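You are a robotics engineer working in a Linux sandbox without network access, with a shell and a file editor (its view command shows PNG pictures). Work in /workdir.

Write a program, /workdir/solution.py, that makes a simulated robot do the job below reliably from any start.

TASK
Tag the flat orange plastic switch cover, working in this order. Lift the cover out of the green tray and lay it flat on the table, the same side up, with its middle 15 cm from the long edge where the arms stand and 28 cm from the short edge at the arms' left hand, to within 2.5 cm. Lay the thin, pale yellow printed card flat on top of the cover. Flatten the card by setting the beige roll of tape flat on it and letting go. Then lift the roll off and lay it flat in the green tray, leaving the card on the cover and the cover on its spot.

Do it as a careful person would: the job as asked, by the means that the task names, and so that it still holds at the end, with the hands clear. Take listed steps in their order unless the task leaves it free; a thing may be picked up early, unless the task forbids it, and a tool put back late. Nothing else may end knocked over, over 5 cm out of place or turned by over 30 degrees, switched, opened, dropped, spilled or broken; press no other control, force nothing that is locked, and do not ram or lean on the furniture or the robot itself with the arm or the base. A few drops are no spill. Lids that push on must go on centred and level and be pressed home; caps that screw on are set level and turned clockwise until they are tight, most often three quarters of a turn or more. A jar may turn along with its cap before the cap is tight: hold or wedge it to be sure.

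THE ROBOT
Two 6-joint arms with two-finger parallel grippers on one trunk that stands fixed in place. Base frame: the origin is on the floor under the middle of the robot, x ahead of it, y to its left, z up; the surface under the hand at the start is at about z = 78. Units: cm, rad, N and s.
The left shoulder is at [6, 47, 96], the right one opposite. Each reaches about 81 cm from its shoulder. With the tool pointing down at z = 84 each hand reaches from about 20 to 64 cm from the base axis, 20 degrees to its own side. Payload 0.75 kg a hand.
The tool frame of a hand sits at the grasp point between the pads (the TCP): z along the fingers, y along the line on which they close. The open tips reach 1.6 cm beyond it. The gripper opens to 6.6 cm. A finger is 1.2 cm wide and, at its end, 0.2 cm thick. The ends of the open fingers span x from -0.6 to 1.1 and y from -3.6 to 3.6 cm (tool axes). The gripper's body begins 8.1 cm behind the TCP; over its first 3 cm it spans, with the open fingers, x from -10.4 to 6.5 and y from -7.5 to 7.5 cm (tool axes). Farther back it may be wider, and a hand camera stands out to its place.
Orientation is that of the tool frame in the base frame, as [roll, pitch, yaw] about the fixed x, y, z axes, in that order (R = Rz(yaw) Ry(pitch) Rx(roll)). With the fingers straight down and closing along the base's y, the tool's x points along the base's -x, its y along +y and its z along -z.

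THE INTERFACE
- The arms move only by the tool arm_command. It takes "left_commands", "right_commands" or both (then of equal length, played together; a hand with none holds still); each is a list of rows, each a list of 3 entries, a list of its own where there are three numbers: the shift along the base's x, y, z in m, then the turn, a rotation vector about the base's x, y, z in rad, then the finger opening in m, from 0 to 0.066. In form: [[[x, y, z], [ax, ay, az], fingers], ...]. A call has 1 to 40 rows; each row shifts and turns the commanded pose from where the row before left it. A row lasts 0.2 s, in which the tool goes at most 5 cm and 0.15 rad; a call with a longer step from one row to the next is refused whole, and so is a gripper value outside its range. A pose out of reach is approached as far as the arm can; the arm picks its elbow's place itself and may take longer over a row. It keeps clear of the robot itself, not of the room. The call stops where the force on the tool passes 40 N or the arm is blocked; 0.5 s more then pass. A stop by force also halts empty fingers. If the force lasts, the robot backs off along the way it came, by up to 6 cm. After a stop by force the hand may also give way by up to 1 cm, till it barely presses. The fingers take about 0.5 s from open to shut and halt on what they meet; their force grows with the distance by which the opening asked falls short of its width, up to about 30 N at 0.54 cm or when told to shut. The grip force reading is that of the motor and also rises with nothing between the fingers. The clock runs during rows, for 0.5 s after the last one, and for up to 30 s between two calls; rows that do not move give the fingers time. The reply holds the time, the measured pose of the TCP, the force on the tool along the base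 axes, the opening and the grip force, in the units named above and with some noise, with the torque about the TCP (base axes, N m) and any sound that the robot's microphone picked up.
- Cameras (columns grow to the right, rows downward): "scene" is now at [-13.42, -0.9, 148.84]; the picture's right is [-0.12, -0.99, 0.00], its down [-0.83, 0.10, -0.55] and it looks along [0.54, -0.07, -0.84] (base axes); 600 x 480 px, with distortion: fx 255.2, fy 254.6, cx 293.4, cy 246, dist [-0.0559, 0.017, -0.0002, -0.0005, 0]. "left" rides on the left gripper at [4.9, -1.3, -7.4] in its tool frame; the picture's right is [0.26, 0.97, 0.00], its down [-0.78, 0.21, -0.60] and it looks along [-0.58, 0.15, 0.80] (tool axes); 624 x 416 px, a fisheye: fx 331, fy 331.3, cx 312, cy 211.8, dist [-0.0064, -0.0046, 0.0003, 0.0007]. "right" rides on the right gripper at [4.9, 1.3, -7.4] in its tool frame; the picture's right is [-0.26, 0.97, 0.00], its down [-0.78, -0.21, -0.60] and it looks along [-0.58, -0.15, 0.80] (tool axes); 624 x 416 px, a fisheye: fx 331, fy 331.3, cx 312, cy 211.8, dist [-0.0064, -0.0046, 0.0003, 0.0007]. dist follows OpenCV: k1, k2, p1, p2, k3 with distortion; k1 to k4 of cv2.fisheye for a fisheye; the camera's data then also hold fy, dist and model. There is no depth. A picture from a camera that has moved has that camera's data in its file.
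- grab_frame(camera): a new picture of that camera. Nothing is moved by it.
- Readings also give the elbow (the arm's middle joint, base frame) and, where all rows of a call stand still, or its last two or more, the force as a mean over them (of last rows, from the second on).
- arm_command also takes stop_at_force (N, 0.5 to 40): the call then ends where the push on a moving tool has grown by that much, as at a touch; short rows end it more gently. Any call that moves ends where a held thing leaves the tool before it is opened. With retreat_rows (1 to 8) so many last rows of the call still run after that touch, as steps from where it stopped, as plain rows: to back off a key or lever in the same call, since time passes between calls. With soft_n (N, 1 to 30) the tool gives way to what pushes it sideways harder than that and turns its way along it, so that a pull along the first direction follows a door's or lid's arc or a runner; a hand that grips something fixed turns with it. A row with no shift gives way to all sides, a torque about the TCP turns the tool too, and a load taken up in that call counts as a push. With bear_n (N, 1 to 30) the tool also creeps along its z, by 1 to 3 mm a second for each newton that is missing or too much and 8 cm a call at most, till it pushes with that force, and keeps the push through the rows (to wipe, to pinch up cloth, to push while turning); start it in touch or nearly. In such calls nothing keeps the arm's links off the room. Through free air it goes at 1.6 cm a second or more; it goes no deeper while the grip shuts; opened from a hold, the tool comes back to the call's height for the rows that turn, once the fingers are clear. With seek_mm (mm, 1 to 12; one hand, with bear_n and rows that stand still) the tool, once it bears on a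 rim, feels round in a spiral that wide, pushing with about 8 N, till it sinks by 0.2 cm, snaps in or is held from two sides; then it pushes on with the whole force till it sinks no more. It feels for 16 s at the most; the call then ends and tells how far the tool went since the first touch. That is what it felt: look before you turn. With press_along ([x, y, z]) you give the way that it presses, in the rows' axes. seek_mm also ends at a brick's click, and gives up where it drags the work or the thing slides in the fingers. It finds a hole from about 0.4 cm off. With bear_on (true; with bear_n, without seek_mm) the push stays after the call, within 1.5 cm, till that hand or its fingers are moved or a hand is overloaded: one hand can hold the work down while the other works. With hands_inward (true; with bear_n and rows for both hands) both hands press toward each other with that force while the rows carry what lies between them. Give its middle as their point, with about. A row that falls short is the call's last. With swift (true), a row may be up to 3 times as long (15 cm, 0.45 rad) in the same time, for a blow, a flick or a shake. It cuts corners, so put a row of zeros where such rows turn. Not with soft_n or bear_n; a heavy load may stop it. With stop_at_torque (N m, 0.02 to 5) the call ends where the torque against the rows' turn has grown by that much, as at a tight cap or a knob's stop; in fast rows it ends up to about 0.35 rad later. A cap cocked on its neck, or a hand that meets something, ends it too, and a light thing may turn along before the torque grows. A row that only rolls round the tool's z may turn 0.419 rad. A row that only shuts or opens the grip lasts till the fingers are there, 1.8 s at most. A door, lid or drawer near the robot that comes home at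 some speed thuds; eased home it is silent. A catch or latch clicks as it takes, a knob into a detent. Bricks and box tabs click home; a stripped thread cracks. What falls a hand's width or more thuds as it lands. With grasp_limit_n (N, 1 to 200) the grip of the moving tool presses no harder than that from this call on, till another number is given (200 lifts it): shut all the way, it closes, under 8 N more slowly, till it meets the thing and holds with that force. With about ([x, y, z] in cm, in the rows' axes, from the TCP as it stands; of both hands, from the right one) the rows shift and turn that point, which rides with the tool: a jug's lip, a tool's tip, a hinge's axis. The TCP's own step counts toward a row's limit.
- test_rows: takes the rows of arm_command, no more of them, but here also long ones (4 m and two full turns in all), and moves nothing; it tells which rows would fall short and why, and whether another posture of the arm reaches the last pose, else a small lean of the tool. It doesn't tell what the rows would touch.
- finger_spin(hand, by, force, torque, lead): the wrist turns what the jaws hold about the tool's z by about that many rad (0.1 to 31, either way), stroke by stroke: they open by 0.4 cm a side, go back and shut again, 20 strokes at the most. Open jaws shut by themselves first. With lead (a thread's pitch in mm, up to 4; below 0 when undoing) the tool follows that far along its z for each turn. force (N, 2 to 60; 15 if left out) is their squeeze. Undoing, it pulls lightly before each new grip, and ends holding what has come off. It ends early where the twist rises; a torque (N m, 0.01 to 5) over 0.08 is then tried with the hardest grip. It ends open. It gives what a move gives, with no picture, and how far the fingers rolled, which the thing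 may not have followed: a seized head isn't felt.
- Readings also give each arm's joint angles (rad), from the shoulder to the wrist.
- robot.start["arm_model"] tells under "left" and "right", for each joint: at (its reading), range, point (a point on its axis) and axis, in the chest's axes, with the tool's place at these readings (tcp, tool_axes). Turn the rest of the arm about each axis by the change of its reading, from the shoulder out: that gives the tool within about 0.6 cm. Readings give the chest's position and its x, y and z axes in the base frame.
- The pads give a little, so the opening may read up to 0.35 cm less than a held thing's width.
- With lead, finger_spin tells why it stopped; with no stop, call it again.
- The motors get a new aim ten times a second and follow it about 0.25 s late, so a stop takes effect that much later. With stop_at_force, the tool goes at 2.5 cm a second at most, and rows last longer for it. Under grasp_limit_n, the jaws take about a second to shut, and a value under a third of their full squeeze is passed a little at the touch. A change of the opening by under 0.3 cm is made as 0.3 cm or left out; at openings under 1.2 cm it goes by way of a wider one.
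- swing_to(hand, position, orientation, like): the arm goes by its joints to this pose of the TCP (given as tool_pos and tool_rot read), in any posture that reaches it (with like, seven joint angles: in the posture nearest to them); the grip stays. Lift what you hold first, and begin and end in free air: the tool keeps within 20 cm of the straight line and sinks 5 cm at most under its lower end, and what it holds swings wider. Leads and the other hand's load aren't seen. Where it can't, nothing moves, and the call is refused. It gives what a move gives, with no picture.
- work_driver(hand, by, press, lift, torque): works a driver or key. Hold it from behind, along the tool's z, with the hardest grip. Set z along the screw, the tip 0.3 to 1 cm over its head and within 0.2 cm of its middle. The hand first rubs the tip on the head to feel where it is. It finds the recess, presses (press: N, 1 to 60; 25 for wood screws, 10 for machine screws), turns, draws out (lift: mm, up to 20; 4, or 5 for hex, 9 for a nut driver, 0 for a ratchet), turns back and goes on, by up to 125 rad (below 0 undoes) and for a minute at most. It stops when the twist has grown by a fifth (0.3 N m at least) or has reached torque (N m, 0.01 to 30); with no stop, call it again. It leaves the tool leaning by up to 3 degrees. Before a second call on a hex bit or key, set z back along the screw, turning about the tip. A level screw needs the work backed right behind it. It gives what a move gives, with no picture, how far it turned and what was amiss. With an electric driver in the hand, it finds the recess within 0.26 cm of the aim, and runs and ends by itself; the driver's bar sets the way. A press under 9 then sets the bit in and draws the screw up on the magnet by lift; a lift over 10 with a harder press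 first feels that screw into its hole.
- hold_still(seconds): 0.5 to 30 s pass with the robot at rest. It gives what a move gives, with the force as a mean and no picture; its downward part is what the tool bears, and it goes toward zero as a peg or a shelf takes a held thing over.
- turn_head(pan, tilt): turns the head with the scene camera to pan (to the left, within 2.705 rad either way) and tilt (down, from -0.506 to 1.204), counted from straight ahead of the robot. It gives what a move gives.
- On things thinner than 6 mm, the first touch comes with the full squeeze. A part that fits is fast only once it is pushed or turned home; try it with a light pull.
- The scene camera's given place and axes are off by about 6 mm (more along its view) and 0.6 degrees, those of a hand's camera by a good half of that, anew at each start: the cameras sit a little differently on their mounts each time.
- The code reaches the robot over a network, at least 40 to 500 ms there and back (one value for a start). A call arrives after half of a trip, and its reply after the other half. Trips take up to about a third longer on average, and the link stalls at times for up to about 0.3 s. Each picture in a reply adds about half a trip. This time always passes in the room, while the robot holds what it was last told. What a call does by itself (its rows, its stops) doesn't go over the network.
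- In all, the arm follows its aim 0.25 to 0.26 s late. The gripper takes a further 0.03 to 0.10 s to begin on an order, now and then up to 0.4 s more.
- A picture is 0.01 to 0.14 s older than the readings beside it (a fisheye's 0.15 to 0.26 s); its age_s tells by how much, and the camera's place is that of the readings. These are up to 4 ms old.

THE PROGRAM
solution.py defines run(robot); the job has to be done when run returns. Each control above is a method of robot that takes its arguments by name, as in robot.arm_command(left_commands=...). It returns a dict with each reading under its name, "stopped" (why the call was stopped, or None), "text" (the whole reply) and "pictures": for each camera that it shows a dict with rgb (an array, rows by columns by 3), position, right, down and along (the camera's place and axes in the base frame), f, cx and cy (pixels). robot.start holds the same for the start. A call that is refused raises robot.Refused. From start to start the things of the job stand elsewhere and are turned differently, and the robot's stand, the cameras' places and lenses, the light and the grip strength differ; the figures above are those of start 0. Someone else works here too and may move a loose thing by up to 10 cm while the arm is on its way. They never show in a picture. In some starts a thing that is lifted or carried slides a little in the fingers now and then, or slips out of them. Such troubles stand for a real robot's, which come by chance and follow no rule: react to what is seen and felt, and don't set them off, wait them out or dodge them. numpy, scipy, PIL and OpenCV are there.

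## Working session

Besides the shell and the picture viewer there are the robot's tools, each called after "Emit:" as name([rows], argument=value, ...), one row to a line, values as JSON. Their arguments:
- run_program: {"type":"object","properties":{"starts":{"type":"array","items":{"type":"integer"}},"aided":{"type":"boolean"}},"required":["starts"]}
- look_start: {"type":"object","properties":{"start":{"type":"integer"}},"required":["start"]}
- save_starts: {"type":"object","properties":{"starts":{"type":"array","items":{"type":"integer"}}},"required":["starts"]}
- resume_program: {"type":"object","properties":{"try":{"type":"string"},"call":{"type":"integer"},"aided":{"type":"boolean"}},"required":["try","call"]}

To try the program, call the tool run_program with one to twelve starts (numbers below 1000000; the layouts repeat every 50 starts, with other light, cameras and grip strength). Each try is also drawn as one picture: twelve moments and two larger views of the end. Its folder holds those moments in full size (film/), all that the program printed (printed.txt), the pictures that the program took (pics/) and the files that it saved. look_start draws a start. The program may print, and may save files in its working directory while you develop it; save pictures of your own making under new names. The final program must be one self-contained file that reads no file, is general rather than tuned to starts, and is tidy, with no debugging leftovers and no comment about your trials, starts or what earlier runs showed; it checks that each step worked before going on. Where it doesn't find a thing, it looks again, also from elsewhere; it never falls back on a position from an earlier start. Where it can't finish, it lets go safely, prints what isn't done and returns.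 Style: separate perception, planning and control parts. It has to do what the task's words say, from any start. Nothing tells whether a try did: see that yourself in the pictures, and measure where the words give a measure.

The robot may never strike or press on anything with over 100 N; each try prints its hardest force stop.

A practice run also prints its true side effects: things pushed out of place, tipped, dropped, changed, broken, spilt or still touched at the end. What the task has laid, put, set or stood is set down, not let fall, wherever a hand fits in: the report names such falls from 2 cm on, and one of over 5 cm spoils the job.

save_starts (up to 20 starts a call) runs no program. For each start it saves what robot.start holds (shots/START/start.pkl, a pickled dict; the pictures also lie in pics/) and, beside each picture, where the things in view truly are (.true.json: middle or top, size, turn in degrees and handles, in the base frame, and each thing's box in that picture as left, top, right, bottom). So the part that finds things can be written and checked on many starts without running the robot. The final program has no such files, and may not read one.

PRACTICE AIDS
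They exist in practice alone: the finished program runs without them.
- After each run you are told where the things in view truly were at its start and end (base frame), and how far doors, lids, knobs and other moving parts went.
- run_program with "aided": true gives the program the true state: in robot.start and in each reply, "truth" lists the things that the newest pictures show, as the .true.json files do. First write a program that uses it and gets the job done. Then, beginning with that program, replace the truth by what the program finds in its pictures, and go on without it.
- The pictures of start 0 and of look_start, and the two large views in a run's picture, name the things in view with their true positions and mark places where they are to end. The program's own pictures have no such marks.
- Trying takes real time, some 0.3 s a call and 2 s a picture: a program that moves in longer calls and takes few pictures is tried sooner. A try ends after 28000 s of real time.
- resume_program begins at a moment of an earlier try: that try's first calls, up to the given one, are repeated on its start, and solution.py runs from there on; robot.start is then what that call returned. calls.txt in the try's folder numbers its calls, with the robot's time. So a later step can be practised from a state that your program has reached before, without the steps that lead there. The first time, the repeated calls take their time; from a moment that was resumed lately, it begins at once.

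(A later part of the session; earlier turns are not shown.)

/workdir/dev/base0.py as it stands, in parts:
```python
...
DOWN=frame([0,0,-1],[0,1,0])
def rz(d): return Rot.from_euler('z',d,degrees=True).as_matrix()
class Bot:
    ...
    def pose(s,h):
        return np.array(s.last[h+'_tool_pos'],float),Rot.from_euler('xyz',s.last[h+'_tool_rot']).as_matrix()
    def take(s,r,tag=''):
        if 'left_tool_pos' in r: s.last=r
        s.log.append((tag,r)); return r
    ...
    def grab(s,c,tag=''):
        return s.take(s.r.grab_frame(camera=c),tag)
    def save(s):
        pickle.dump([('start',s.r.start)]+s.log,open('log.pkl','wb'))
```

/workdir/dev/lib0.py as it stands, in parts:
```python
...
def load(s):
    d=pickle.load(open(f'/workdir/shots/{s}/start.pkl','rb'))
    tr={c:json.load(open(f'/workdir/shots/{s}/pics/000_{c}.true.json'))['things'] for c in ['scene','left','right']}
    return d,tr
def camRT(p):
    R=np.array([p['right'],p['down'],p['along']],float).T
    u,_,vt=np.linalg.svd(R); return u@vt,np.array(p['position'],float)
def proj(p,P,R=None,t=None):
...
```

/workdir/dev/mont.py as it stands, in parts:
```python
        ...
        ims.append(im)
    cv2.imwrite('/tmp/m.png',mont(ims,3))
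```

View /workdir/runs/003_start0/film.png

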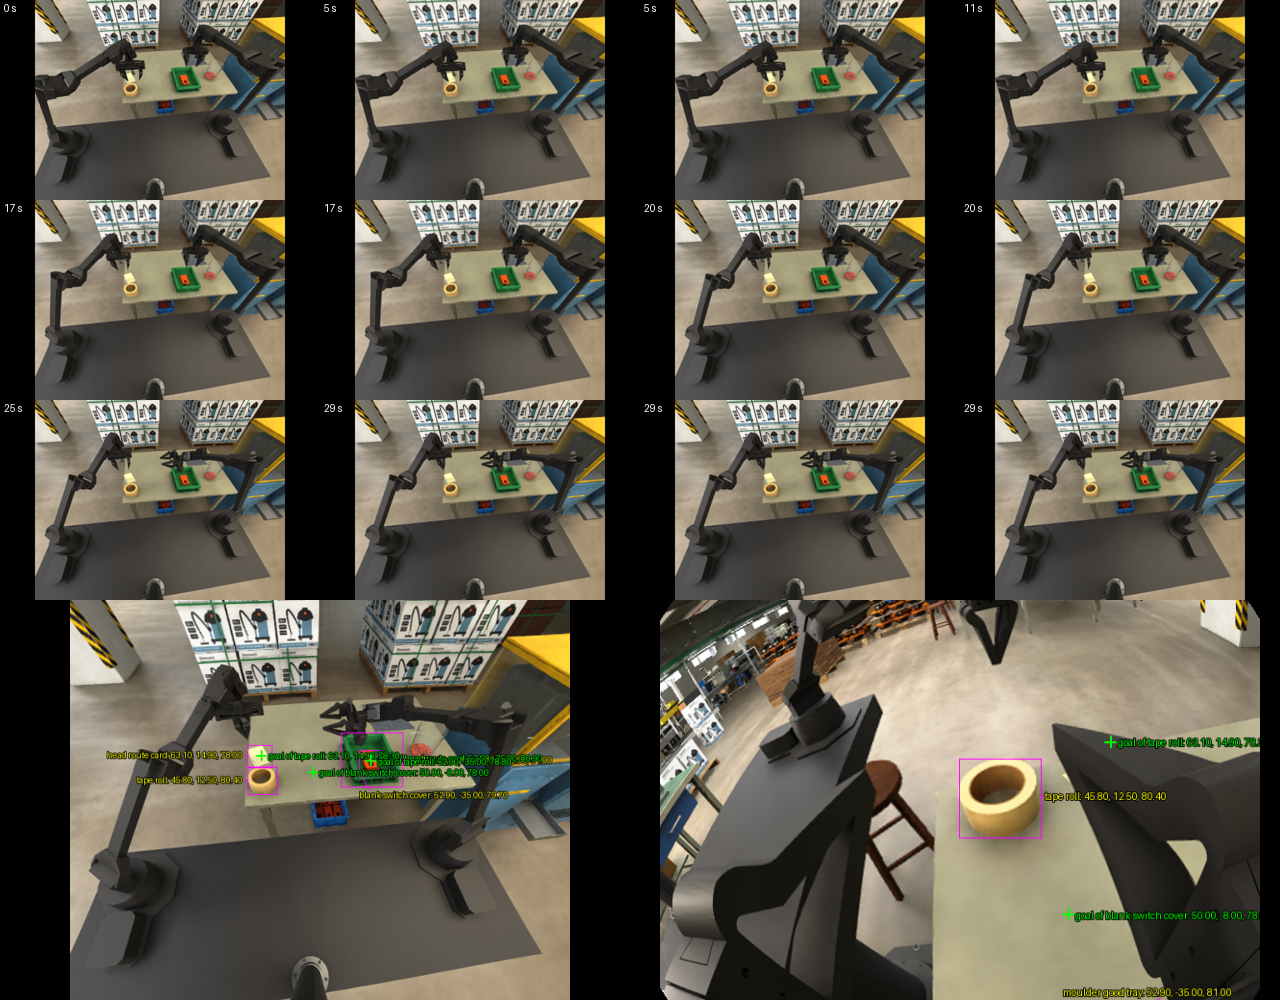

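```bash
cd /workdir; cat > dev/kin0.py <<'E'
class Kin:
    def __init__(s,start,side):
        m=start['arm_model'][side]; P=np.array(m['point'])
        s.S=P[1]+np.round(start['chest position'],1)
        s.sg=np.sign(m['axis'][0][2])
        s.l1=np.linalg.norm(P[3]-P[1]); s.l2=np.linalg.norm(P[5]-P[3]); s.l3=np.linalg.norm(np.array(m['tcp'])-P[5])
        s.off=np.arccos((P[3]-P[1])[2]/s.l1)-m['at'][1]
        s.lim=np.delete(np.array(m['range']),2,0)
    def fk(s,q):
        Z=lambda a:Rot.from_euler('z',s.sg*a).as_matrix(); Y=lambda a:Rot.from_euler('y',a).as_matrix()
        A=Z(q[0]); E=s.S+s.l1*(A@Y(q[1]+s.off))[:,2]; B=A@Y(q[1]+q[2]); W=E+s.l2*B[:,2]
        R=B@Z(q[3])@Y(q[4])@Z(q[5]); return W+s.l3*R[:,2],R
    def iks(s,p,R):
        d=np.asarray(p)-s.l3*R[:,2]-s.S; L=np.linalg.norm(d)
        c=(L*L-s.l1**2-s.l2**2)/(2*s.l1*s.l2)
        if abs(c)>1: return []
        b=np.arccos(c); yaw=np.arctan2(d[1],d[0])
        up=np.arccos(d[2]/L)-np.arctan2(s.l2*np.sin(b),s.l1+s.l2*np.cos(b))
        B=Rot.from_euler('ZY',[yaw,up+b]).as_matrix(); M=B.T@R; out=[]
        for f in(1,-1):
            q5=np.arctan2(f*M[1,2],f*M[0,2]); q6=f*np.arccos(np.clip(M[2,2],-1,1)); q7=np.arctan2(f*M[2,1],-f*M[2,0])
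            q=np.array([s.sg*yaw,up-s.off,b+s.off,s.sg*q5,q6,s.sg*q7])
            if np.all(q>s.lim[:,0])and np.all(q<s.lim[:,1]): out.append(q)
        return out
    def ik(s,p,R,like):
        o=s.iks(p,R)
        return min(o,key=lambda q:np.abs(q-like).sum()) if o else None
E
cat > dev/t2.py <<'E'
exec(open('base0.py').read()); exec(open('kin0.py').read())
np.set_printoptions(precision=4)
log=pickle.load(open('../runs/003_start0/log.pkl','rb'))
st=log[0][1]
for h in('left','right'):
    k=Kin(st,h); print(k.S,k.l1,k.l2,k.l3,k.off)
k=Kin(st,'left')
p=np.array(st['left_tool_pos']);R=Rot.from_euler('xyz',st['left_tool_rot']).as_matrix()
cm=[[0,0,0],[0,0,0],[5,0,0],[0,0,0],[0,5,0],[0,0,0],[0,0,5],[0,0,0],[.3,0,0],[.6,0,0],[.9,0,0],[1.2,0,0]]
prev=None
for c,(t,r) in zip(cm,log[1:]):
    q=np.delete(r['left_joint angles'],2); qc=k.ik(p+c,R,q)
    print('cmd-meas',qc-q,'dq',q-prev if prev is not None else 0,'fk',k.fk(q)[0]-r['left_tool_pos']); prev=q
E
cd dev; python3 t2.py
```

```text
[ 6. 47. 96.] 30.58686155851888 29.994042741851256 19.971775083852712 0.19618840906767376
[  6. -47.  96.] 30.584286815291282 30.00488126955346 19.971514714713056 0.19590543615671763
cmd-meas [-0.0005 -0.0009  0.0007 -0.0005 -0.0016 -0.0002] dq 0 fk [-0.0371 -0.0007 -0.0321]
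cmd-meas [-0.0005 -0.0009  0.0027 -0.0005 -0.0016 -0.0002] dq [ 0.     0.    -0.002  0.     0.     0.   ] fk [-0.029  -0.0258  0.0167]
cmd-meas [-0.0059  0.0288 -0.0323 -0.0016  0.0137 -0.006 ] dq [-0.072  0.157 -0.291  0.     0.124 -0.072] fk [-0.021   0.0159  0.0227]
cmd-meas [-0.0005 -0.0269  0.0077 -0.0005 -0.0066  0.0038] dq [ 0.072 -0.131  0.286  0.    -0.119  0.068] fk [-0.0605 -0.023   0.0236]
cmd-meas [-0.0018 -0.0242  0.0087 -0.0013 -0.0072 -0.0015] dq [-0.063 -0.174  0.272  0.    -0.101 -0.059] fk [ 0.0136 -0.0007 -0.0291]
cmd-meas [ 0.0055  0.0251 -0.0233 -0.0005  0.0094  0.0048] dq [ 0.057  0.122 -0.241  0.     0.085  0.058] fk [ 0.0591  0.015  -0.0179]
cmd-meas [ 0.0035  0.0086  0.0074 -0.0006 -0.0027  0.0046] dq [ 0.002  0.097 -0.342  0.     0.243  0.   ] fk [0.019  0.0082 0.0378]
cmd-meas [ 0.0015 -0.0319  0.0167 -0.0005 -0.0116  0.0038] dq [ 0.002 -0.04   0.302  0.    -0.222  0.001] fk [-0.0448 -0.0585  0.041 ]
cmd-meas [-0.0014 -0.0202 -0.0018 -0.0006 -0.0027 -0.0012] dq [-0.002 -0.003  0.004  0.    -0.003  0.   ] fk [0.0112 0.0091 0.0412]
cmd-meas [-0.0033 -0.0113 -0.0038 -0.0007  0.0013 -0.0031] dq [-0.003  0.    -0.013  0.     0.002 -0.003] fk [-0.0117  0.0228  0.0103]
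cmd-meas [-0.0022 -0.0021 -0.0052 -0.0007  0.0046 -0.0029] dq [-0.006  0.    -0.014  0.     0.003 -0.005] fk [ 0.0205 -0.0062  0.0406]
cmd-meas [-0.002   0.0072 -0.     -0.0008  0.0021 -0.0027] dq [-0.005  0.    -0.021  0.     0.009 -0.005] fk [-0.0206 -0.004   0.039 ]
```

```bash
cd /workdir; cat > dev/base1.py <<'E'
class Bot2(Bot):
    def __init__(s,robot):
        Bot.__init__(s,robot); s.k={h:Kin(robot.start,h) for h in('left','right')}
        s.mount={}
        for h in('left','right'):
            p,R=s.pose(h); c=robot.start['pictures'][h]
            C=np.array([c['right'],c['down'],c['along']]).T; u,_,vt=np.linalg.svd(C); C=u@vt
            s.mount[h]=(R.T@(c['position']-p),R.T@C)
    def q(s,h): return np.delete(s.last[h+'_joint angles'],2)
    def jgo(s,h,p,R,w=None,like=None,tag='',still=3):
        k=s.k[h]; q0=k.ik(*s.cmd[h],s.q(h)); q1=k.ik(p,R,q0 if like is None else like)
        if q1 is None: print('UNREACHABLE',tag,p); return None
        if w is not None: s.w[h]=w
        W=min(0.066,s.w[h]/100)
        n=2
        while True:
            P=[k.fk(q0+(q1-q0)*t) for t in np.linspace(0,1,n+1)]
            rows=[[list((b[0]-a[0])/100),list(Rot.from_matrix(b[1]@a[1].T).as_rotvec()),W] for a,b in zip(P,P[1:])]
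            if max(max(np.linalg.norm(r[0])/0.04,np.linalg.norm(r[1])/0.14) for r in rows)<1 and np.abs(q1-q0).max()/n<0.16: break
            n+=1
        rows+=[[[0,0,0],[0,0,0],W]]*still
        for i in range(0,len(rows),40):
            r=s.take(s.r.arm_command(**{h+'_commands':rows[i:i+40]}),tag)
        s.cmd[h]=(np.array(p,float),R); q,Q=s.pose(h)
        print(f"{tag} t={r['time']:.1f} {h} cmd{s.cmd[h][0]} err{q-p} lag{1000*(q1-s.q(h))} dq{q1-q0} q{s.q(h)} stop={r['stopped']}")
        return r
    def aim(s,h,cam,look,down):
        a=np.array(look,float)-cam; a/=np.linalg.norm(a); d=np.array(down,float); d-=a*(a@d); d/=np.linalg.norm(d)
        C=np.c_[np.cross(d,a),d,a]; t,M=s.mount[h]; R=C@M.T
        return np.array(cam)-R@t,R
def tilted(az,t,roll=0):
    "tool leaning by t degrees with its tip toward azimuth az; roll 0: camera on the lower side"
    return rz(az)@Rot.from_euler('y',-t,degrees=True).as_matrix()@DOWN@rz(roll)
E
cat > dev/e2.py <<'E'
def run(robot):
    b=Bot2(robot)
    b.jgo('left',[36,12,94],tilted(-90,0),w=6.6)
    p,R=b.aim('right',np.array([36.,-14,103]),[36,12,103],[0,0,-1])
    print(p,R)
    b.jgo('right',p,R); b.grab('right'); b.grab('left')
    b.jgo('left',[36,12,94],tilted(0,0)); b.grab('right'); b.grab('left')
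    b.jgo('left',[36,12,94],tilted(0,0),w=0); b.grab('right'); b.grab('left')
    b.jgo('left',[36,12,94],tilted(-90,0),w=0); b.grab('right'); b.grab('left')
    b.jgo('left',[36,12,94],tilted(-180,0),w=2); b.grab('right'); b.grab('left')
    b.jgo('left',[36,12,94],tilted(90,0),w=3); b.grab('right'); b.grab('left'); b.grab('scene')
    b.jgo('right',[45,-32,100],tilted(0,0)); b.grab('right')
    for z in (92,87,83): b.jgo('right',[53,-35,z],tilted(0,0)); b.grab('right')
    b.jgo('right',[53,-35,90],tilted(0,30)); b.grab('right')
    b.jgo('right',[53,-35,92],tilted(0,0,90)); b.grab('right')
    b.jgo('right',[53,-35,92],tilted(0,0,-90)); b.grab('right')
    b.jgo('right',[53,-35,92],tilted(0,20,-160)); b.grab('right')
    b.jgo('right',[35,-40,105],tilted(0,0)); b.grab('right')
    b.jgo('left',[45,17,90],tilted(-40,0),w=6.6); b.grab('left')
    b.jgo('left',[45,17,90],tilted(-40,0,90)); b.grab('left')
    b.jgo('left',[45,17,90],tilted(-40,0,-90)); b.grab('left')
    b.jgo('left',[60,15,90],tilted(-30,25,-90)); b.grab('left')
    b.jgo('left',[60,15,90],tilted(-30,25,-170)); b.grab('left'); b.grab('scene')
    b.jgo('left',[60,15,90],tilted(-30,25,0)); b.grab('left')
    b.jgo('left',[58,25,90],tilted(-80,60,90)); b.grab('left')
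    b.jgo('left',[58,25,82],tilted(-80,90,90),w=3); b.grab('left'); b.grab('scene')
    b.jgo('left',[58,25,90],tilted(-80,60,90))
    b.jgo('left',[58,25,90],tilted(-80,60,-90)); b.grab('left')
    b.jgo('left',[58,25,82],tilted(-80,90,-90),w=3); b.grab('left'); b.grab('scene')
    b.save()
E
cat dev/base0.py dev/kin0.py dev/base1.py dev/e2.py > solution.py
```

```text
(no output)
```

Emit:
run_program(starts=[0], aided=true)

```text
start 0: the program ran to its end; ended at 128 s after 62 calls; force stops 0; side effects: none; picture: runs/004_start0/film.png
truly, at the start (base frame, cm): blank switch cover middle [52.9, -35.0, 79.7], turned 0.0 degrees; moulder table top [55.0, -30.0, 78.0], turned 0.0 degrees; head route card middle [63.1, 14.9, 78.0], turned 21.0 degrees; tape roll middle [45.8, 12.5, 80.4], turned 174.0 degrees; moulder good tray top [52.9, -35.0, 78.8], turned 0.0 degrees; moulder good tray middle [52.9, -35.0, 81.0], turned 0.0 degrees; measuring jug middle [55.9, -60.0, 85.2], turned 90.0 degrees
truly, at the end (base frame, cm): blank switch cover middle [52.9, -35.0, 79.7], turned 0.0 degrees; moulder table top [55.0, -30.0, 78.0], turned 0.0 degrees; head route card middle [63.1, 14.9, 78.0], turned 21.0 degrees; tape roll middle [45.8, 12.5, 80.4], turned 174.0 degrees; moulder good tray top [52.9, -35.0, 78.8], turned 0.0 degrees; moulder good tray middle [52.9, -35.0, 81.0], turned 0.0 degrees; measuring jug middle [55.9, -60.0, 85.2], turned 90.0 degrees
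    0.   -3.14] q[ 0.24  0.5   1.32  0.02  1.34 -1.33] stop=None
 t=68.7 right cmd[ 53. -35.  92.] err[-0.22 -0.1  -1.19] lag[  2.3  -39.15  32.37 -14.01 -53.69   8.64] dq[ 0.04 -0.2   0.36 -0.13 -0.49 -1.11] q[ 0.29  0.34  1.66 -0.12  0.88 -2.44] stop=None
 t=74.8 right cmd[ 35. -40. 105.] err[ 0.39  0.1  -0.23] lag[  0.85 -17.11   9.68  -2.     2.03  13.85] dq[-0.05 -0.5   0.13  0.13  0.69  2.66] q[ 0.24 -0.18  1.81  0.    1.51  0.22] stop=None
 t=80.1 left cmd[45. 17. 90.] err[-0.27  0.26  0.48] lag[  7.7   14.59  -9.7  -19.   -10.29  13.56] dq[-0.21  0.14 -0.1   0.   -0.04 -2.48] q[ 0.65  0.52  1.34  0.02  1.29 -0.06] stop=None
 t=84.4 left cmd[45. 17. 90.] err[-0.19  0.26  0.51] lag[  7.7   -6.41  27.3  -17.   -52.29  14.77] dq[ 0.    0.    0.    0.    0.   -1.57] q[ 0.65  0.55  1.3   0.02  1.33 -1.63] stop=None
 t=90.9 left cmd[45. 17. 90.] err[-0.36  0.33 -0.73] lag[ -2.3   -6.41 -14.7    9.    -0.29  -3.64] dq[0.   0.   0.   0.   0.   3.14] q[ 0.66  0.55  1.34 -0.01  1.28  1.53] stop=None
 t=93.7 left cmd[60. 15. 90.] err[-0.5   0.48  0.13] lag[ -2.28  23.84 -37.16  17.15   4.63  -6.29] dq[-0.12  0.22 -0.32 -0.01 -0.33  0.06] q[ 0.54  0.73  1.04 -0.02  0.94  1.59] stop=None
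 t=97.6 left cmd[60. 15. 90.] err[-0.33  0.28  0.27] lag[ -6.28   1.84  10.84  28.15 -39.37 -22.03] dq[0.  0.  0.  0.  0.  1.4] q[ 0.54  0.75  1.   -0.04  0.98  3.  ] stop=None
 t=104.3 left cmd[60. 15. 90.] err[-0.5   0.16 -0.78] lag[  5.72   1.84 -22.16 -29.85   1.63  18.91] dq[ 0.    0.    0.    0.    0.   -2.97] q[ 0.53  0.75  1.03  0.02  0.94 -0.  ] stop=None
 t=112.1 left cmd[58. 25. 90.] err[-0.42  0.13 -1.6 ] lag[ -1.98 -32.3   25.38  54.68 -21.4  -52.74] dq[-0.44 -0.07  0.42  1.23  0.15  2.74] q[0.1  0.72 1.41 1.16 1.11 2.81] stop=None
 t=114.9 left cmd[58. 25. 82.] err[-0.53  0.11  0.5 ] lag[  3.01  36.3  -32.2   37.1   16.05 -25.99] dq[-0.05  0.39 -0.07  0.52  0.34 -0.5 ] q[0.04 1.04 1.4  1.71 1.41 2.29] stop=None
 t=118.3 left cmd[58. 25. 90.] err[-0.72  0.35 -1.54] lag[  3.02 -18.3   -4.62  36.68 -14.4  -33.74] dq[ 0.05 -0.39  0.07 -0.52 -0.34  0.5 ] q[0.1  0.7  1.44 1.18 1.11 2.79] stop=None
 t=124.3 left cmd[58. 25. 90.] err[-0.46  0.06 -1.21] lag[  2.02 -11.3  -25.62 -15.32   6.6   -0.33] dq[ 0.    0.    0.    0.    0.   -3.14] q[ 0.1   0.69  1.46  1.23  1.09 -0.38] stop=None
 t=127.3 left cmd[58. 25. 82.] err[-0.24  0.04  0.21] lag[ -0.99  15.3  -33.2  -18.9    4.05   2.42] dq[-0.05  0.39 -0.07  0.52  0.34 -0.5 ] q[ 0.05  1.06  1.4   1.76  1.42 -0.89] stop=None
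```

```bash
cd /workdir; cat > dev/mp.py <<'E'
import sys,glob,cv2,numpy as np,os
# usage: mp.py rundir cols scale pattern-or-numbers...
d=sys.argv[1]; n=int(sys.argv[2]); sc=float(sys.argv[3])
fs=[]
for a in sys.argv[4:]:
    fs+=sorted(glob.glob(f'{d}/{a}*.png'))
ims=[]
for f in fs:
    im=cv2.imread(f)
    if im.shape[:2]!=(416,624):
        if im.shape[:2]==(480,600): im=im[60:320,110:500]
        im=cv2.resize(im,(624,416),interpolation=cv2.INTER_CUBIC)
    im=cv2.resize(im,None,fx=sc,fy=sc,interpolation=cv2.INTER_AREA if sc<1 else cv2.INTER_CUBIC)
    cv2.putText(im,os.path.basename(f)[:-4],(3,16),0,0.55,(0,0,255),2); ims.append(im)
while len(ims)%n: ims.append(np.zeros_like(ims[0]))
cv2.imwrite('/tmp/m.png',np.vstack([np.hstack(ims[i:i+n]) for i in range(0,len(ims),n)]))
E
ls runs/004_start0/pics/*.png | xargs -n1 basename | tr '\n' ' '; grep -o 'lag.*dq[^q]*' runs/004_start0/printed.txt | head -18;  python3 dev/mp.py runs/004_start0/pics 3 0.9 00[1-9]_r 01[0-9]_r 02[0-3]_r
```

```text
000_left.png 000_right.png 000_scene.png 004_right.png 005_left.png 007_right.png 009_left.png 011_right.png 012_left.png 015_right.png 016_left.png 019_right.png 020_left.png 023_right.png 024_left.png 025_scene.png 028_right.png 030_right.png 032_right.png 035_right.png 037_right.png 040_right.png 043_right.png 045_right.png 048_right.png 051_left.png 053_left.png 056_left.png 058_left.png 061_left.png 062_scene.png 065_left.png 068_left.png 070_left.png 071_scene.png 075_left.png 077_left.png 078_scene.png lag[  9.17 -29.36  18.47 -23.   -37.52  17.37] dq[-0.09 -0.11  0.51  0.   -0.41 -1.65] 
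lag[  3.46  29.89 -15.87   0.54  40.4  -12.49] dq[ 0.28  0.53  0.45  2.47  0.19 -0.24] 
lag[  2.17 -15.36  -8.53  -3.     1.48   3.17] dq[0.   0.   0.   0.   0.   1.57] 
lag[  2.17 -13.36  -8.53  -2.    -0.52   3.17] dq[0. 0. 0. 0. 0. 0.] 
lag[  9.17 -12.36  11.47 -23.   -32.52  15.37] dq[ 0.    0.    0.    0.    0.   -1.57] 
lag[  2.17 -13.36  38.47   0.   -65.52  -5.42] dq[ 0.    0.    0.    0.    0.   -1.57] 
lag[-10.83 -12.36   2.47  23.   -21.52 -12.03] dq[0.   0.   0.   0.   0.   4.71] 
lag[ -2.83 -22.36 -10.7   -2.    -2.35   2.17] dq[-0.34 -0.44 -0.4  -2.47 -0.34  0.18] 
lag[  3.98  18.71 -32.67  -3.    10.56   5.98] dq[-0.12  0.29 -0.17 -0.   -0.12 -0.12] 
lag[  3.98  12.13 -12.14  -3.     9.6    5.98] dq[ 0.    0.06  0.08  0.   -0.14  0.  ] 
lag[  3.98  17.43 -14.74  -2.     7.91   3.98] dq[ 0.    0.06  0.04  0.   -0.1   0.  ] 
lag[  4.51 -21.37  -8.38  -9.58  10.47   9.52] dq[ 0.06 -0.35  0.42 -0.31 -0.55  0.3 ] 
lag[-15.02   0.71  -4.67  24.    -8.44 -12.23] dq[-0.06  0.23 -0.54  0.31  0.79  1.27] 
lag[  5.98  -2.29   7.33 -17.   -27.44   7.18] dq[ 0.    0.    0.    0.    0.   -3.14] 
lag[  2.3  -39.15  32.37 -14.01 -53.69   8.64] dq[ 0.04 -0.2   0.36 -0.13 -0.49 -1.11] 
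lag[  0.85 -17.11   9.68  -2.     2.03  13.85] dq[-0.05 -0.5   0.13  0.13  0.69  2.66] 
lag[  7.7   14.59  -9.7  -19.   -10.29  13.56] dq[-0.21  0.14 -0.1   0.   -0.04 -2.48] 
lag[  7.7   -6.41  27.3  -17.   -52.29  14.77] dq[ 0.    0.    0.    0.    0.   -1.57] 
```

View /tmp/m.png

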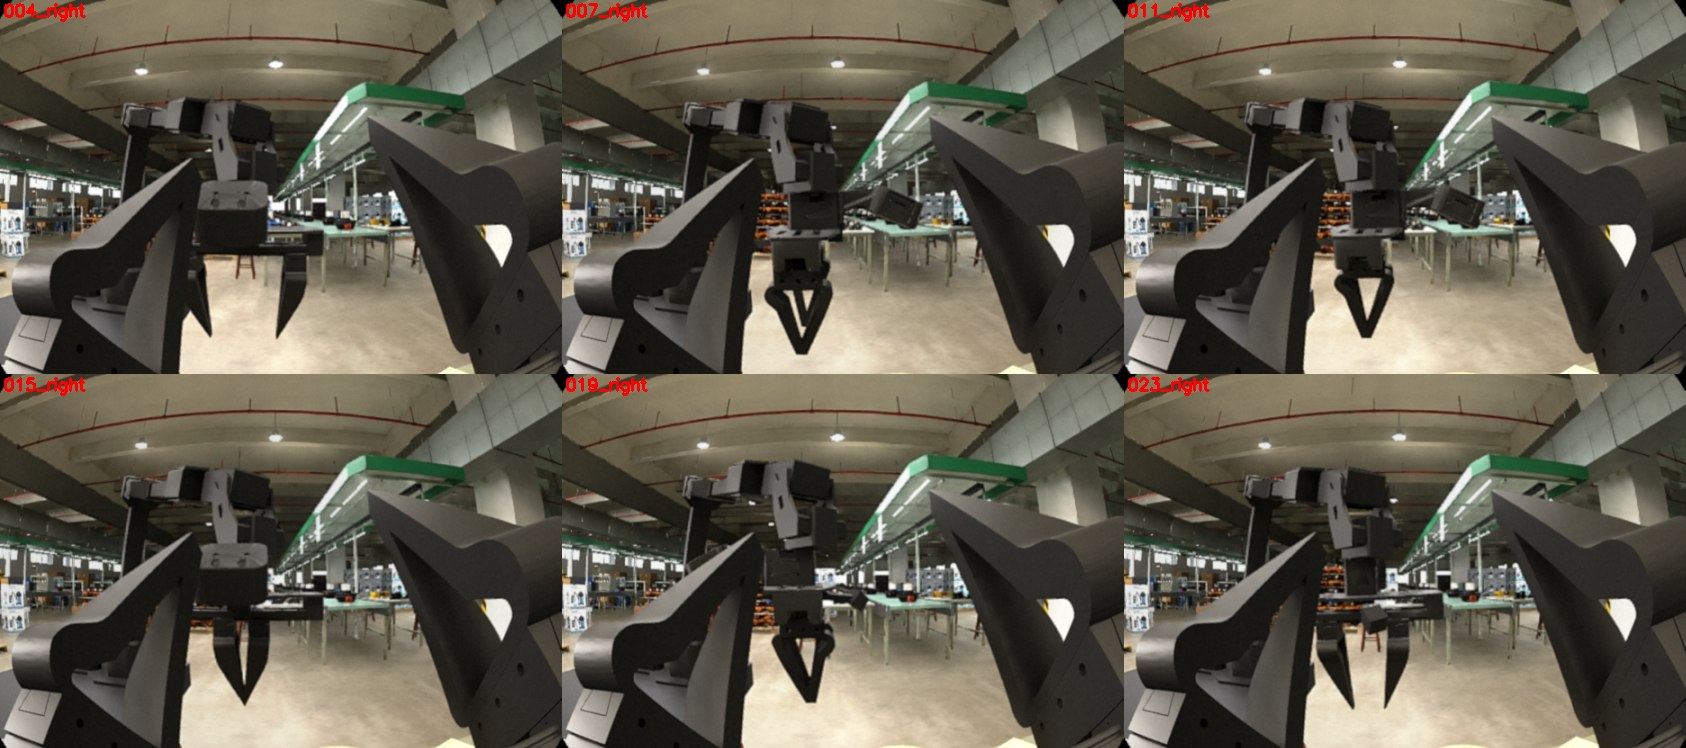

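```bash
cd /workdir/dev; cat > t3.py <<'E'
from lib0 import *
log=pickle.load(open('../runs/004_start0/log.pkl','rb'))
last=None; ims=[]
for t,r in log:
    if 'left_tool_pos' in r: last=r
    if t=='start': continue
    if 'right' in r.get('pictures',{}) and len(ims)<6:
        p=r['pictures']['right']; P=np.array(last['left_tool_pos']); R=Rot.from_euler('xyz',last['left_tool_rot']).as_matrix()
        # rectify on the plane through the TCP that faces the camera
        v=P-p['position']; ax=0 if abs(R[:,0]@v)<abs(R[:,1]@v) else 1
        a,z=np.meshgrid(np.arange(-12,12,0.04),np.arange(-24,4,0.04))
        W=P+a[...,None]*R[:,ax]+z[...,None]*R[:,2]
        u=proj(p,W).astype('f4'); im=cv2.remap(p['rgb'][:,:,::-1],u[...,0],u[...,1],cv2.INTER_CUBIC)
        im=(255*(im/255.)**0.6).astype('u1')
        for k in range(-12,13,2): cv2.line(im,(int((k+12)*25),0),(int((k+12)*25),700),(0,255,0) if k==0 else (255,200,0),1); cv2.putText(im,str(k),(int((k+12)*25),690),0,0.4,(0,0,255),1)
        for k in range(-24,4,2): cv2.line(im,(0,int((k+24)*25)),(600,int((k+24)*25)),(0,255,0) if k==0 else (255,200,0),1); cv2.putText(im,str(k),(0,int((k+24)*25)),0,0.4,(0,0,255),1)
        cv2.putText(im,'xy'[ax]+f" w={last['left_gripper_width']}",(40,25),0,0.8,(0,0,255),2); ims.append(im)
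cv2.imwrite('/tmp/m.png',np.hstack([ims[2],ims[3],ims[5]]))
E
python3 t3.py
```

```text
(no output)
```

View /tmp/m.png

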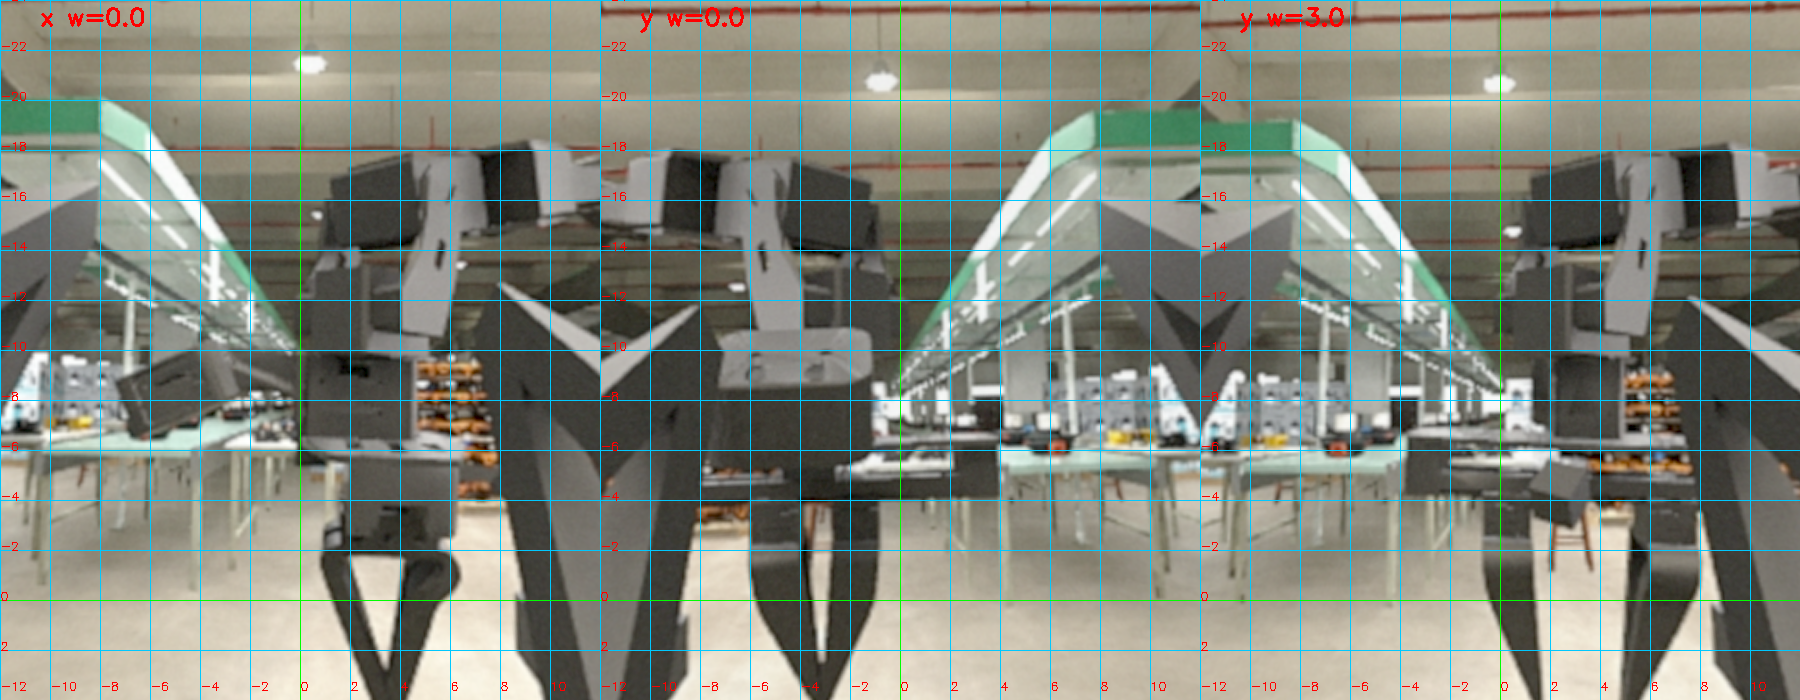

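```bash
cd /workdir; python3 dev/mp.py runs/004_start0/pics 3 0.9 030_r 032_r 035_r 037_r 040_r 045_r 051_l 056_l 058_l 065_l 070_l 077_l
```

```text
(no output)
```

View /tmp/m.png

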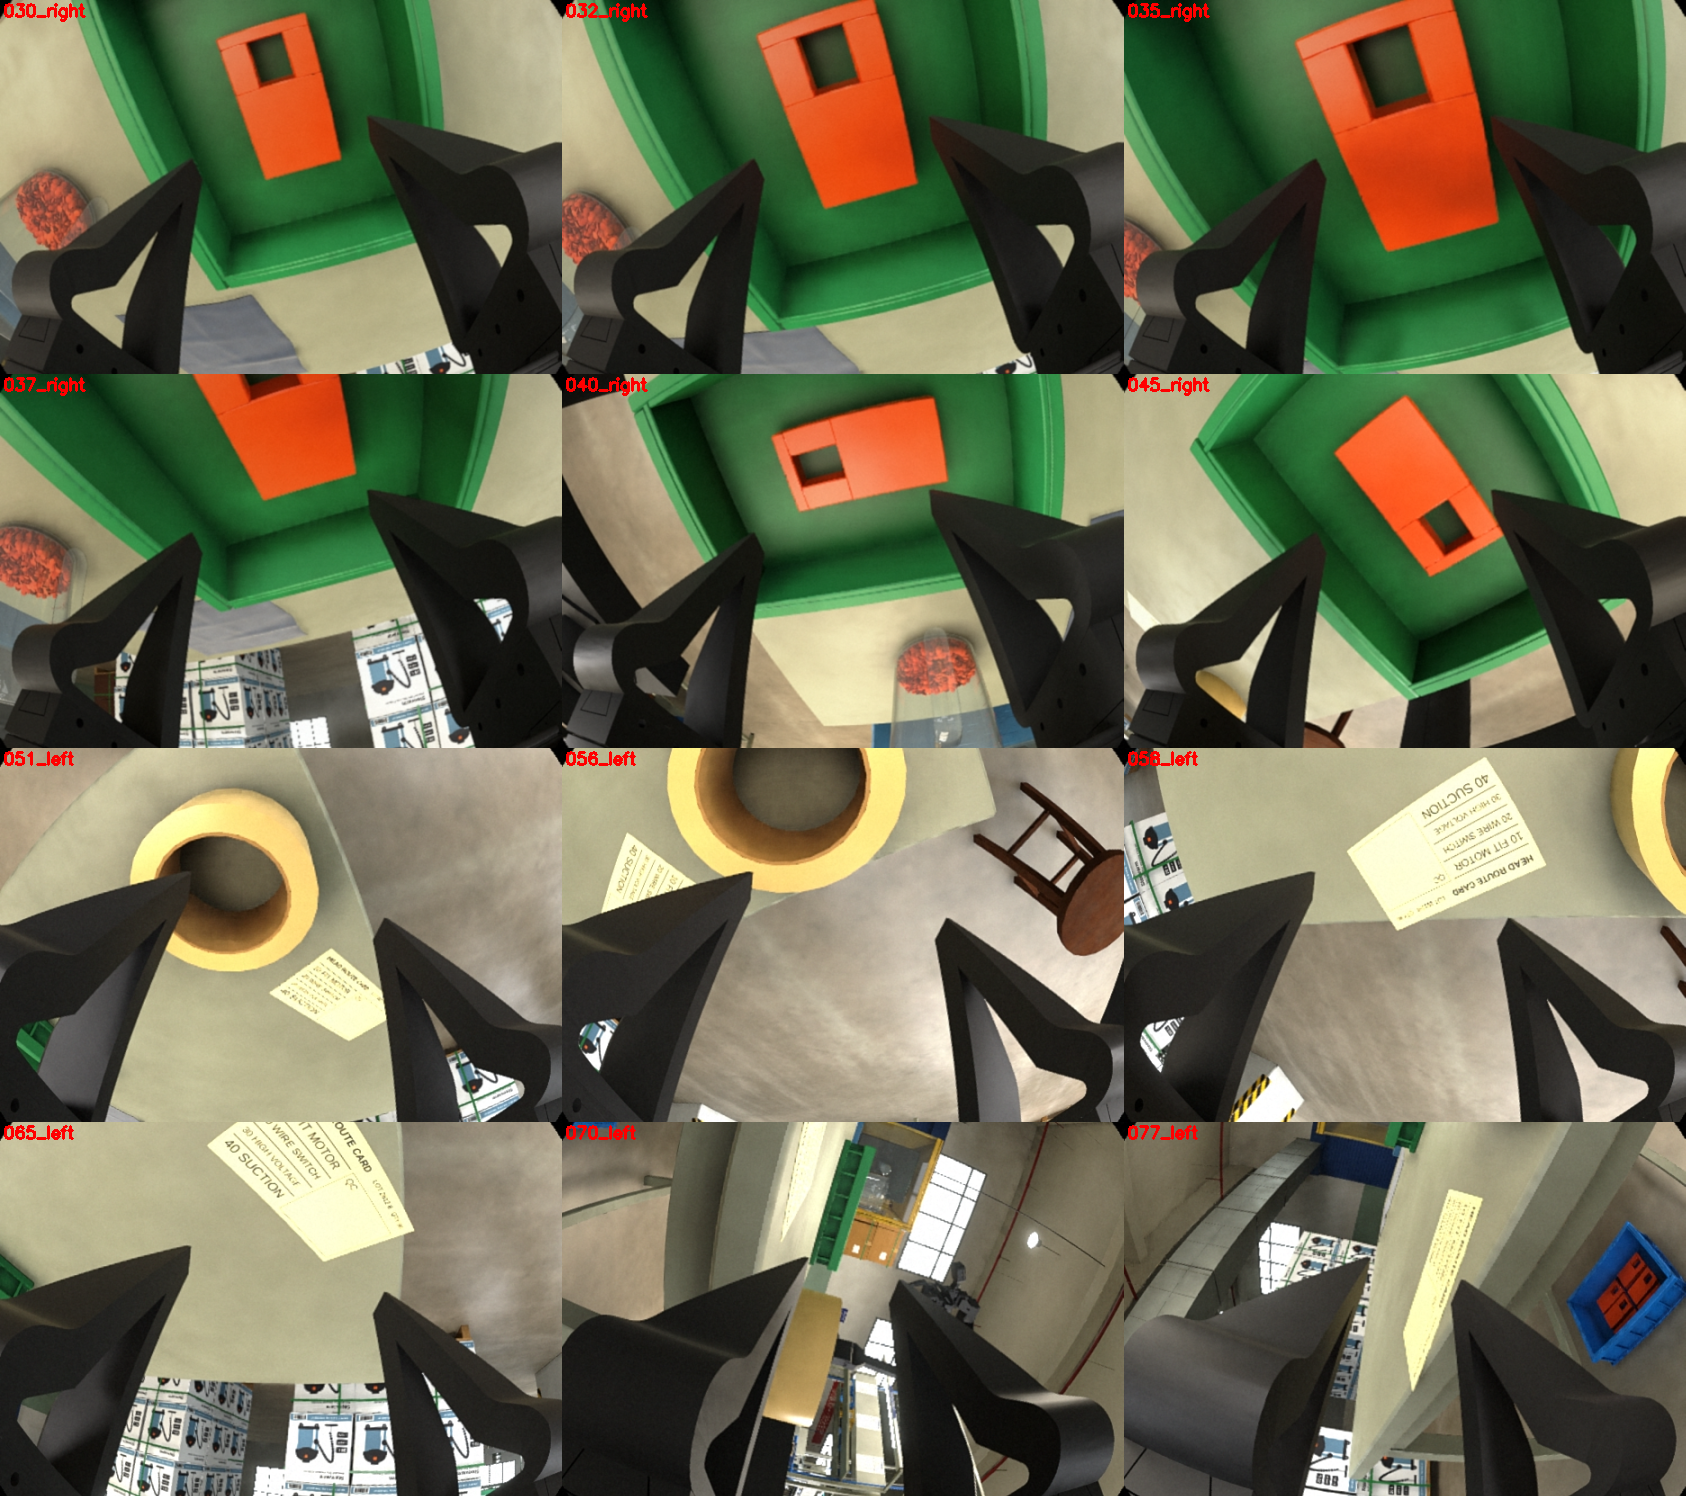

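```bash
cd /workdir/dev; cat > t4.py <<'E'
from lib0 import *
np.set_printoptions(precision=3,suppress=True,linewidth=200)
ims=[]
for s in range(8):
    d,tr=load(s)
    for h in('left','right'):
        p=d['pictures'][h]; P=np.array(d[h+'_tool_pos']); R=Rot.from_euler('xyz',d[h+'_tool_rot']).as_matrix()
        C,t=camRT(p)
        print(s,h,R.T@(t-P),(R.T@C)[:,2],p['f'],p['cx'],p['cy'],p['dist'])
        if s<3:
            im=cv2.resize(p['rgb'][100:260,160:480,::-1],None,fx=3,fy=3,interpolation=cv2.INTER_CUBIC)
            im=(255*(im/255.)**0.6).astype('u1')
            for y in(-3.3,3.3):
                for x in(-0.6,0,0.6):
                    u=(proj(p,P+R@[x,y,1.6])-[160,100]+0.5)*3; cv2.circle(im,tuple(u.astype(int)),3,(0,0,255),-1)
            ims.append(im)
cv2.imwrite('/tmp/m.png',np.vstack([np.hstack(ims[i:i+2]) for i in(0,2,4)]))
E
python3 t4.py
```

```text
0 left [ 4.86  -1.239 -7.39 ] [-0.577  0.154  0.802] 331.0 312.0 211.8 [-0.006 -0.005  0.     0.001]
0 right [ 4.879  1.217 -7.354] [-0.578 -0.152  0.802] 331.0 312.0 211.8 [-0.006 -0.005  0.     0.001]
1 left [ 4.916 -1.278 -7.361] [-0.576  0.154  0.803] 331.0 312.0 211.8 [-0.006 -0.005  0.     0.001]
1 right [ 4.77   1.286 -7.374] [-0.576 -0.152  0.803] 331.0 312.0 211.8 [-0.006 -0.005  0.     0.001]
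2 left [ 4.83  -1.319 -7.401] [-0.578  0.154  0.802] 331.0 312.0 211.8 [-0.006 -0.005  0.     0.001]
2 right [ 4.872  1.304 -7.378] [-0.577 -0.152  0.803] 331.0 312.0 211.8 [-0.006 -0.005  0.     0.001]
3 left [ 4.773 -1.374 -7.399] [-0.578  0.153  0.802] 331.0 312.0 211.8 [-0.006 -0.005  0.     0.001]
3 right [ 4.945  1.321 -7.391] [-0.577 -0.153  0.802] 331.0 312.0 211.8 [-0.006 -0.005  0.     0.001]
4 left [ 4.915 -1.232 -7.401] [-0.577  0.152  0.802] 331.0 312.0 211.8 [-0.006 -0.005  0.     0.001]
4 right [ 4.775  1.239 -7.365] [-0.577 -0.153  0.802] 331.0 312.0 211.8 [-0.006 -0.005  0.     0.001]
5 left [ 4.869 -1.24  -7.417] [-0.576  0.153  0.803] 331.0 312.0 211.8 [-0.006 -0.005  0.     0.001]
5 right [ 4.839  1.231 -7.346] [-0.576 -0.153  0.803] 331.0 312.0 211.8 [-0.006 -0.005  0.     0.001]
6 left [ 4.902 -1.249 -7.38 ] [-0.578  0.153  0.802] 331.0 312.0 211.8 [-0.006 -0.005  0.     0.001]
6 right [ 4.792  1.299 -7.39 ] [-0.578 -0.152  0.802] 331.0 312.0 211.8 [-0.006 -0.005  0.     0.001]
7 left [ 4.815 -1.214 -7.413] [-0.576  0.153  0.803] 331.0 312.0 211.8 [-0.006 -0.005  0.     0.001]
7 right [ 4.877  1.209 -7.389] [-0.576 -0.153  0.803] 331.0 312.0 211.8 [-0.006 -0.005  0.     0.001]
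```

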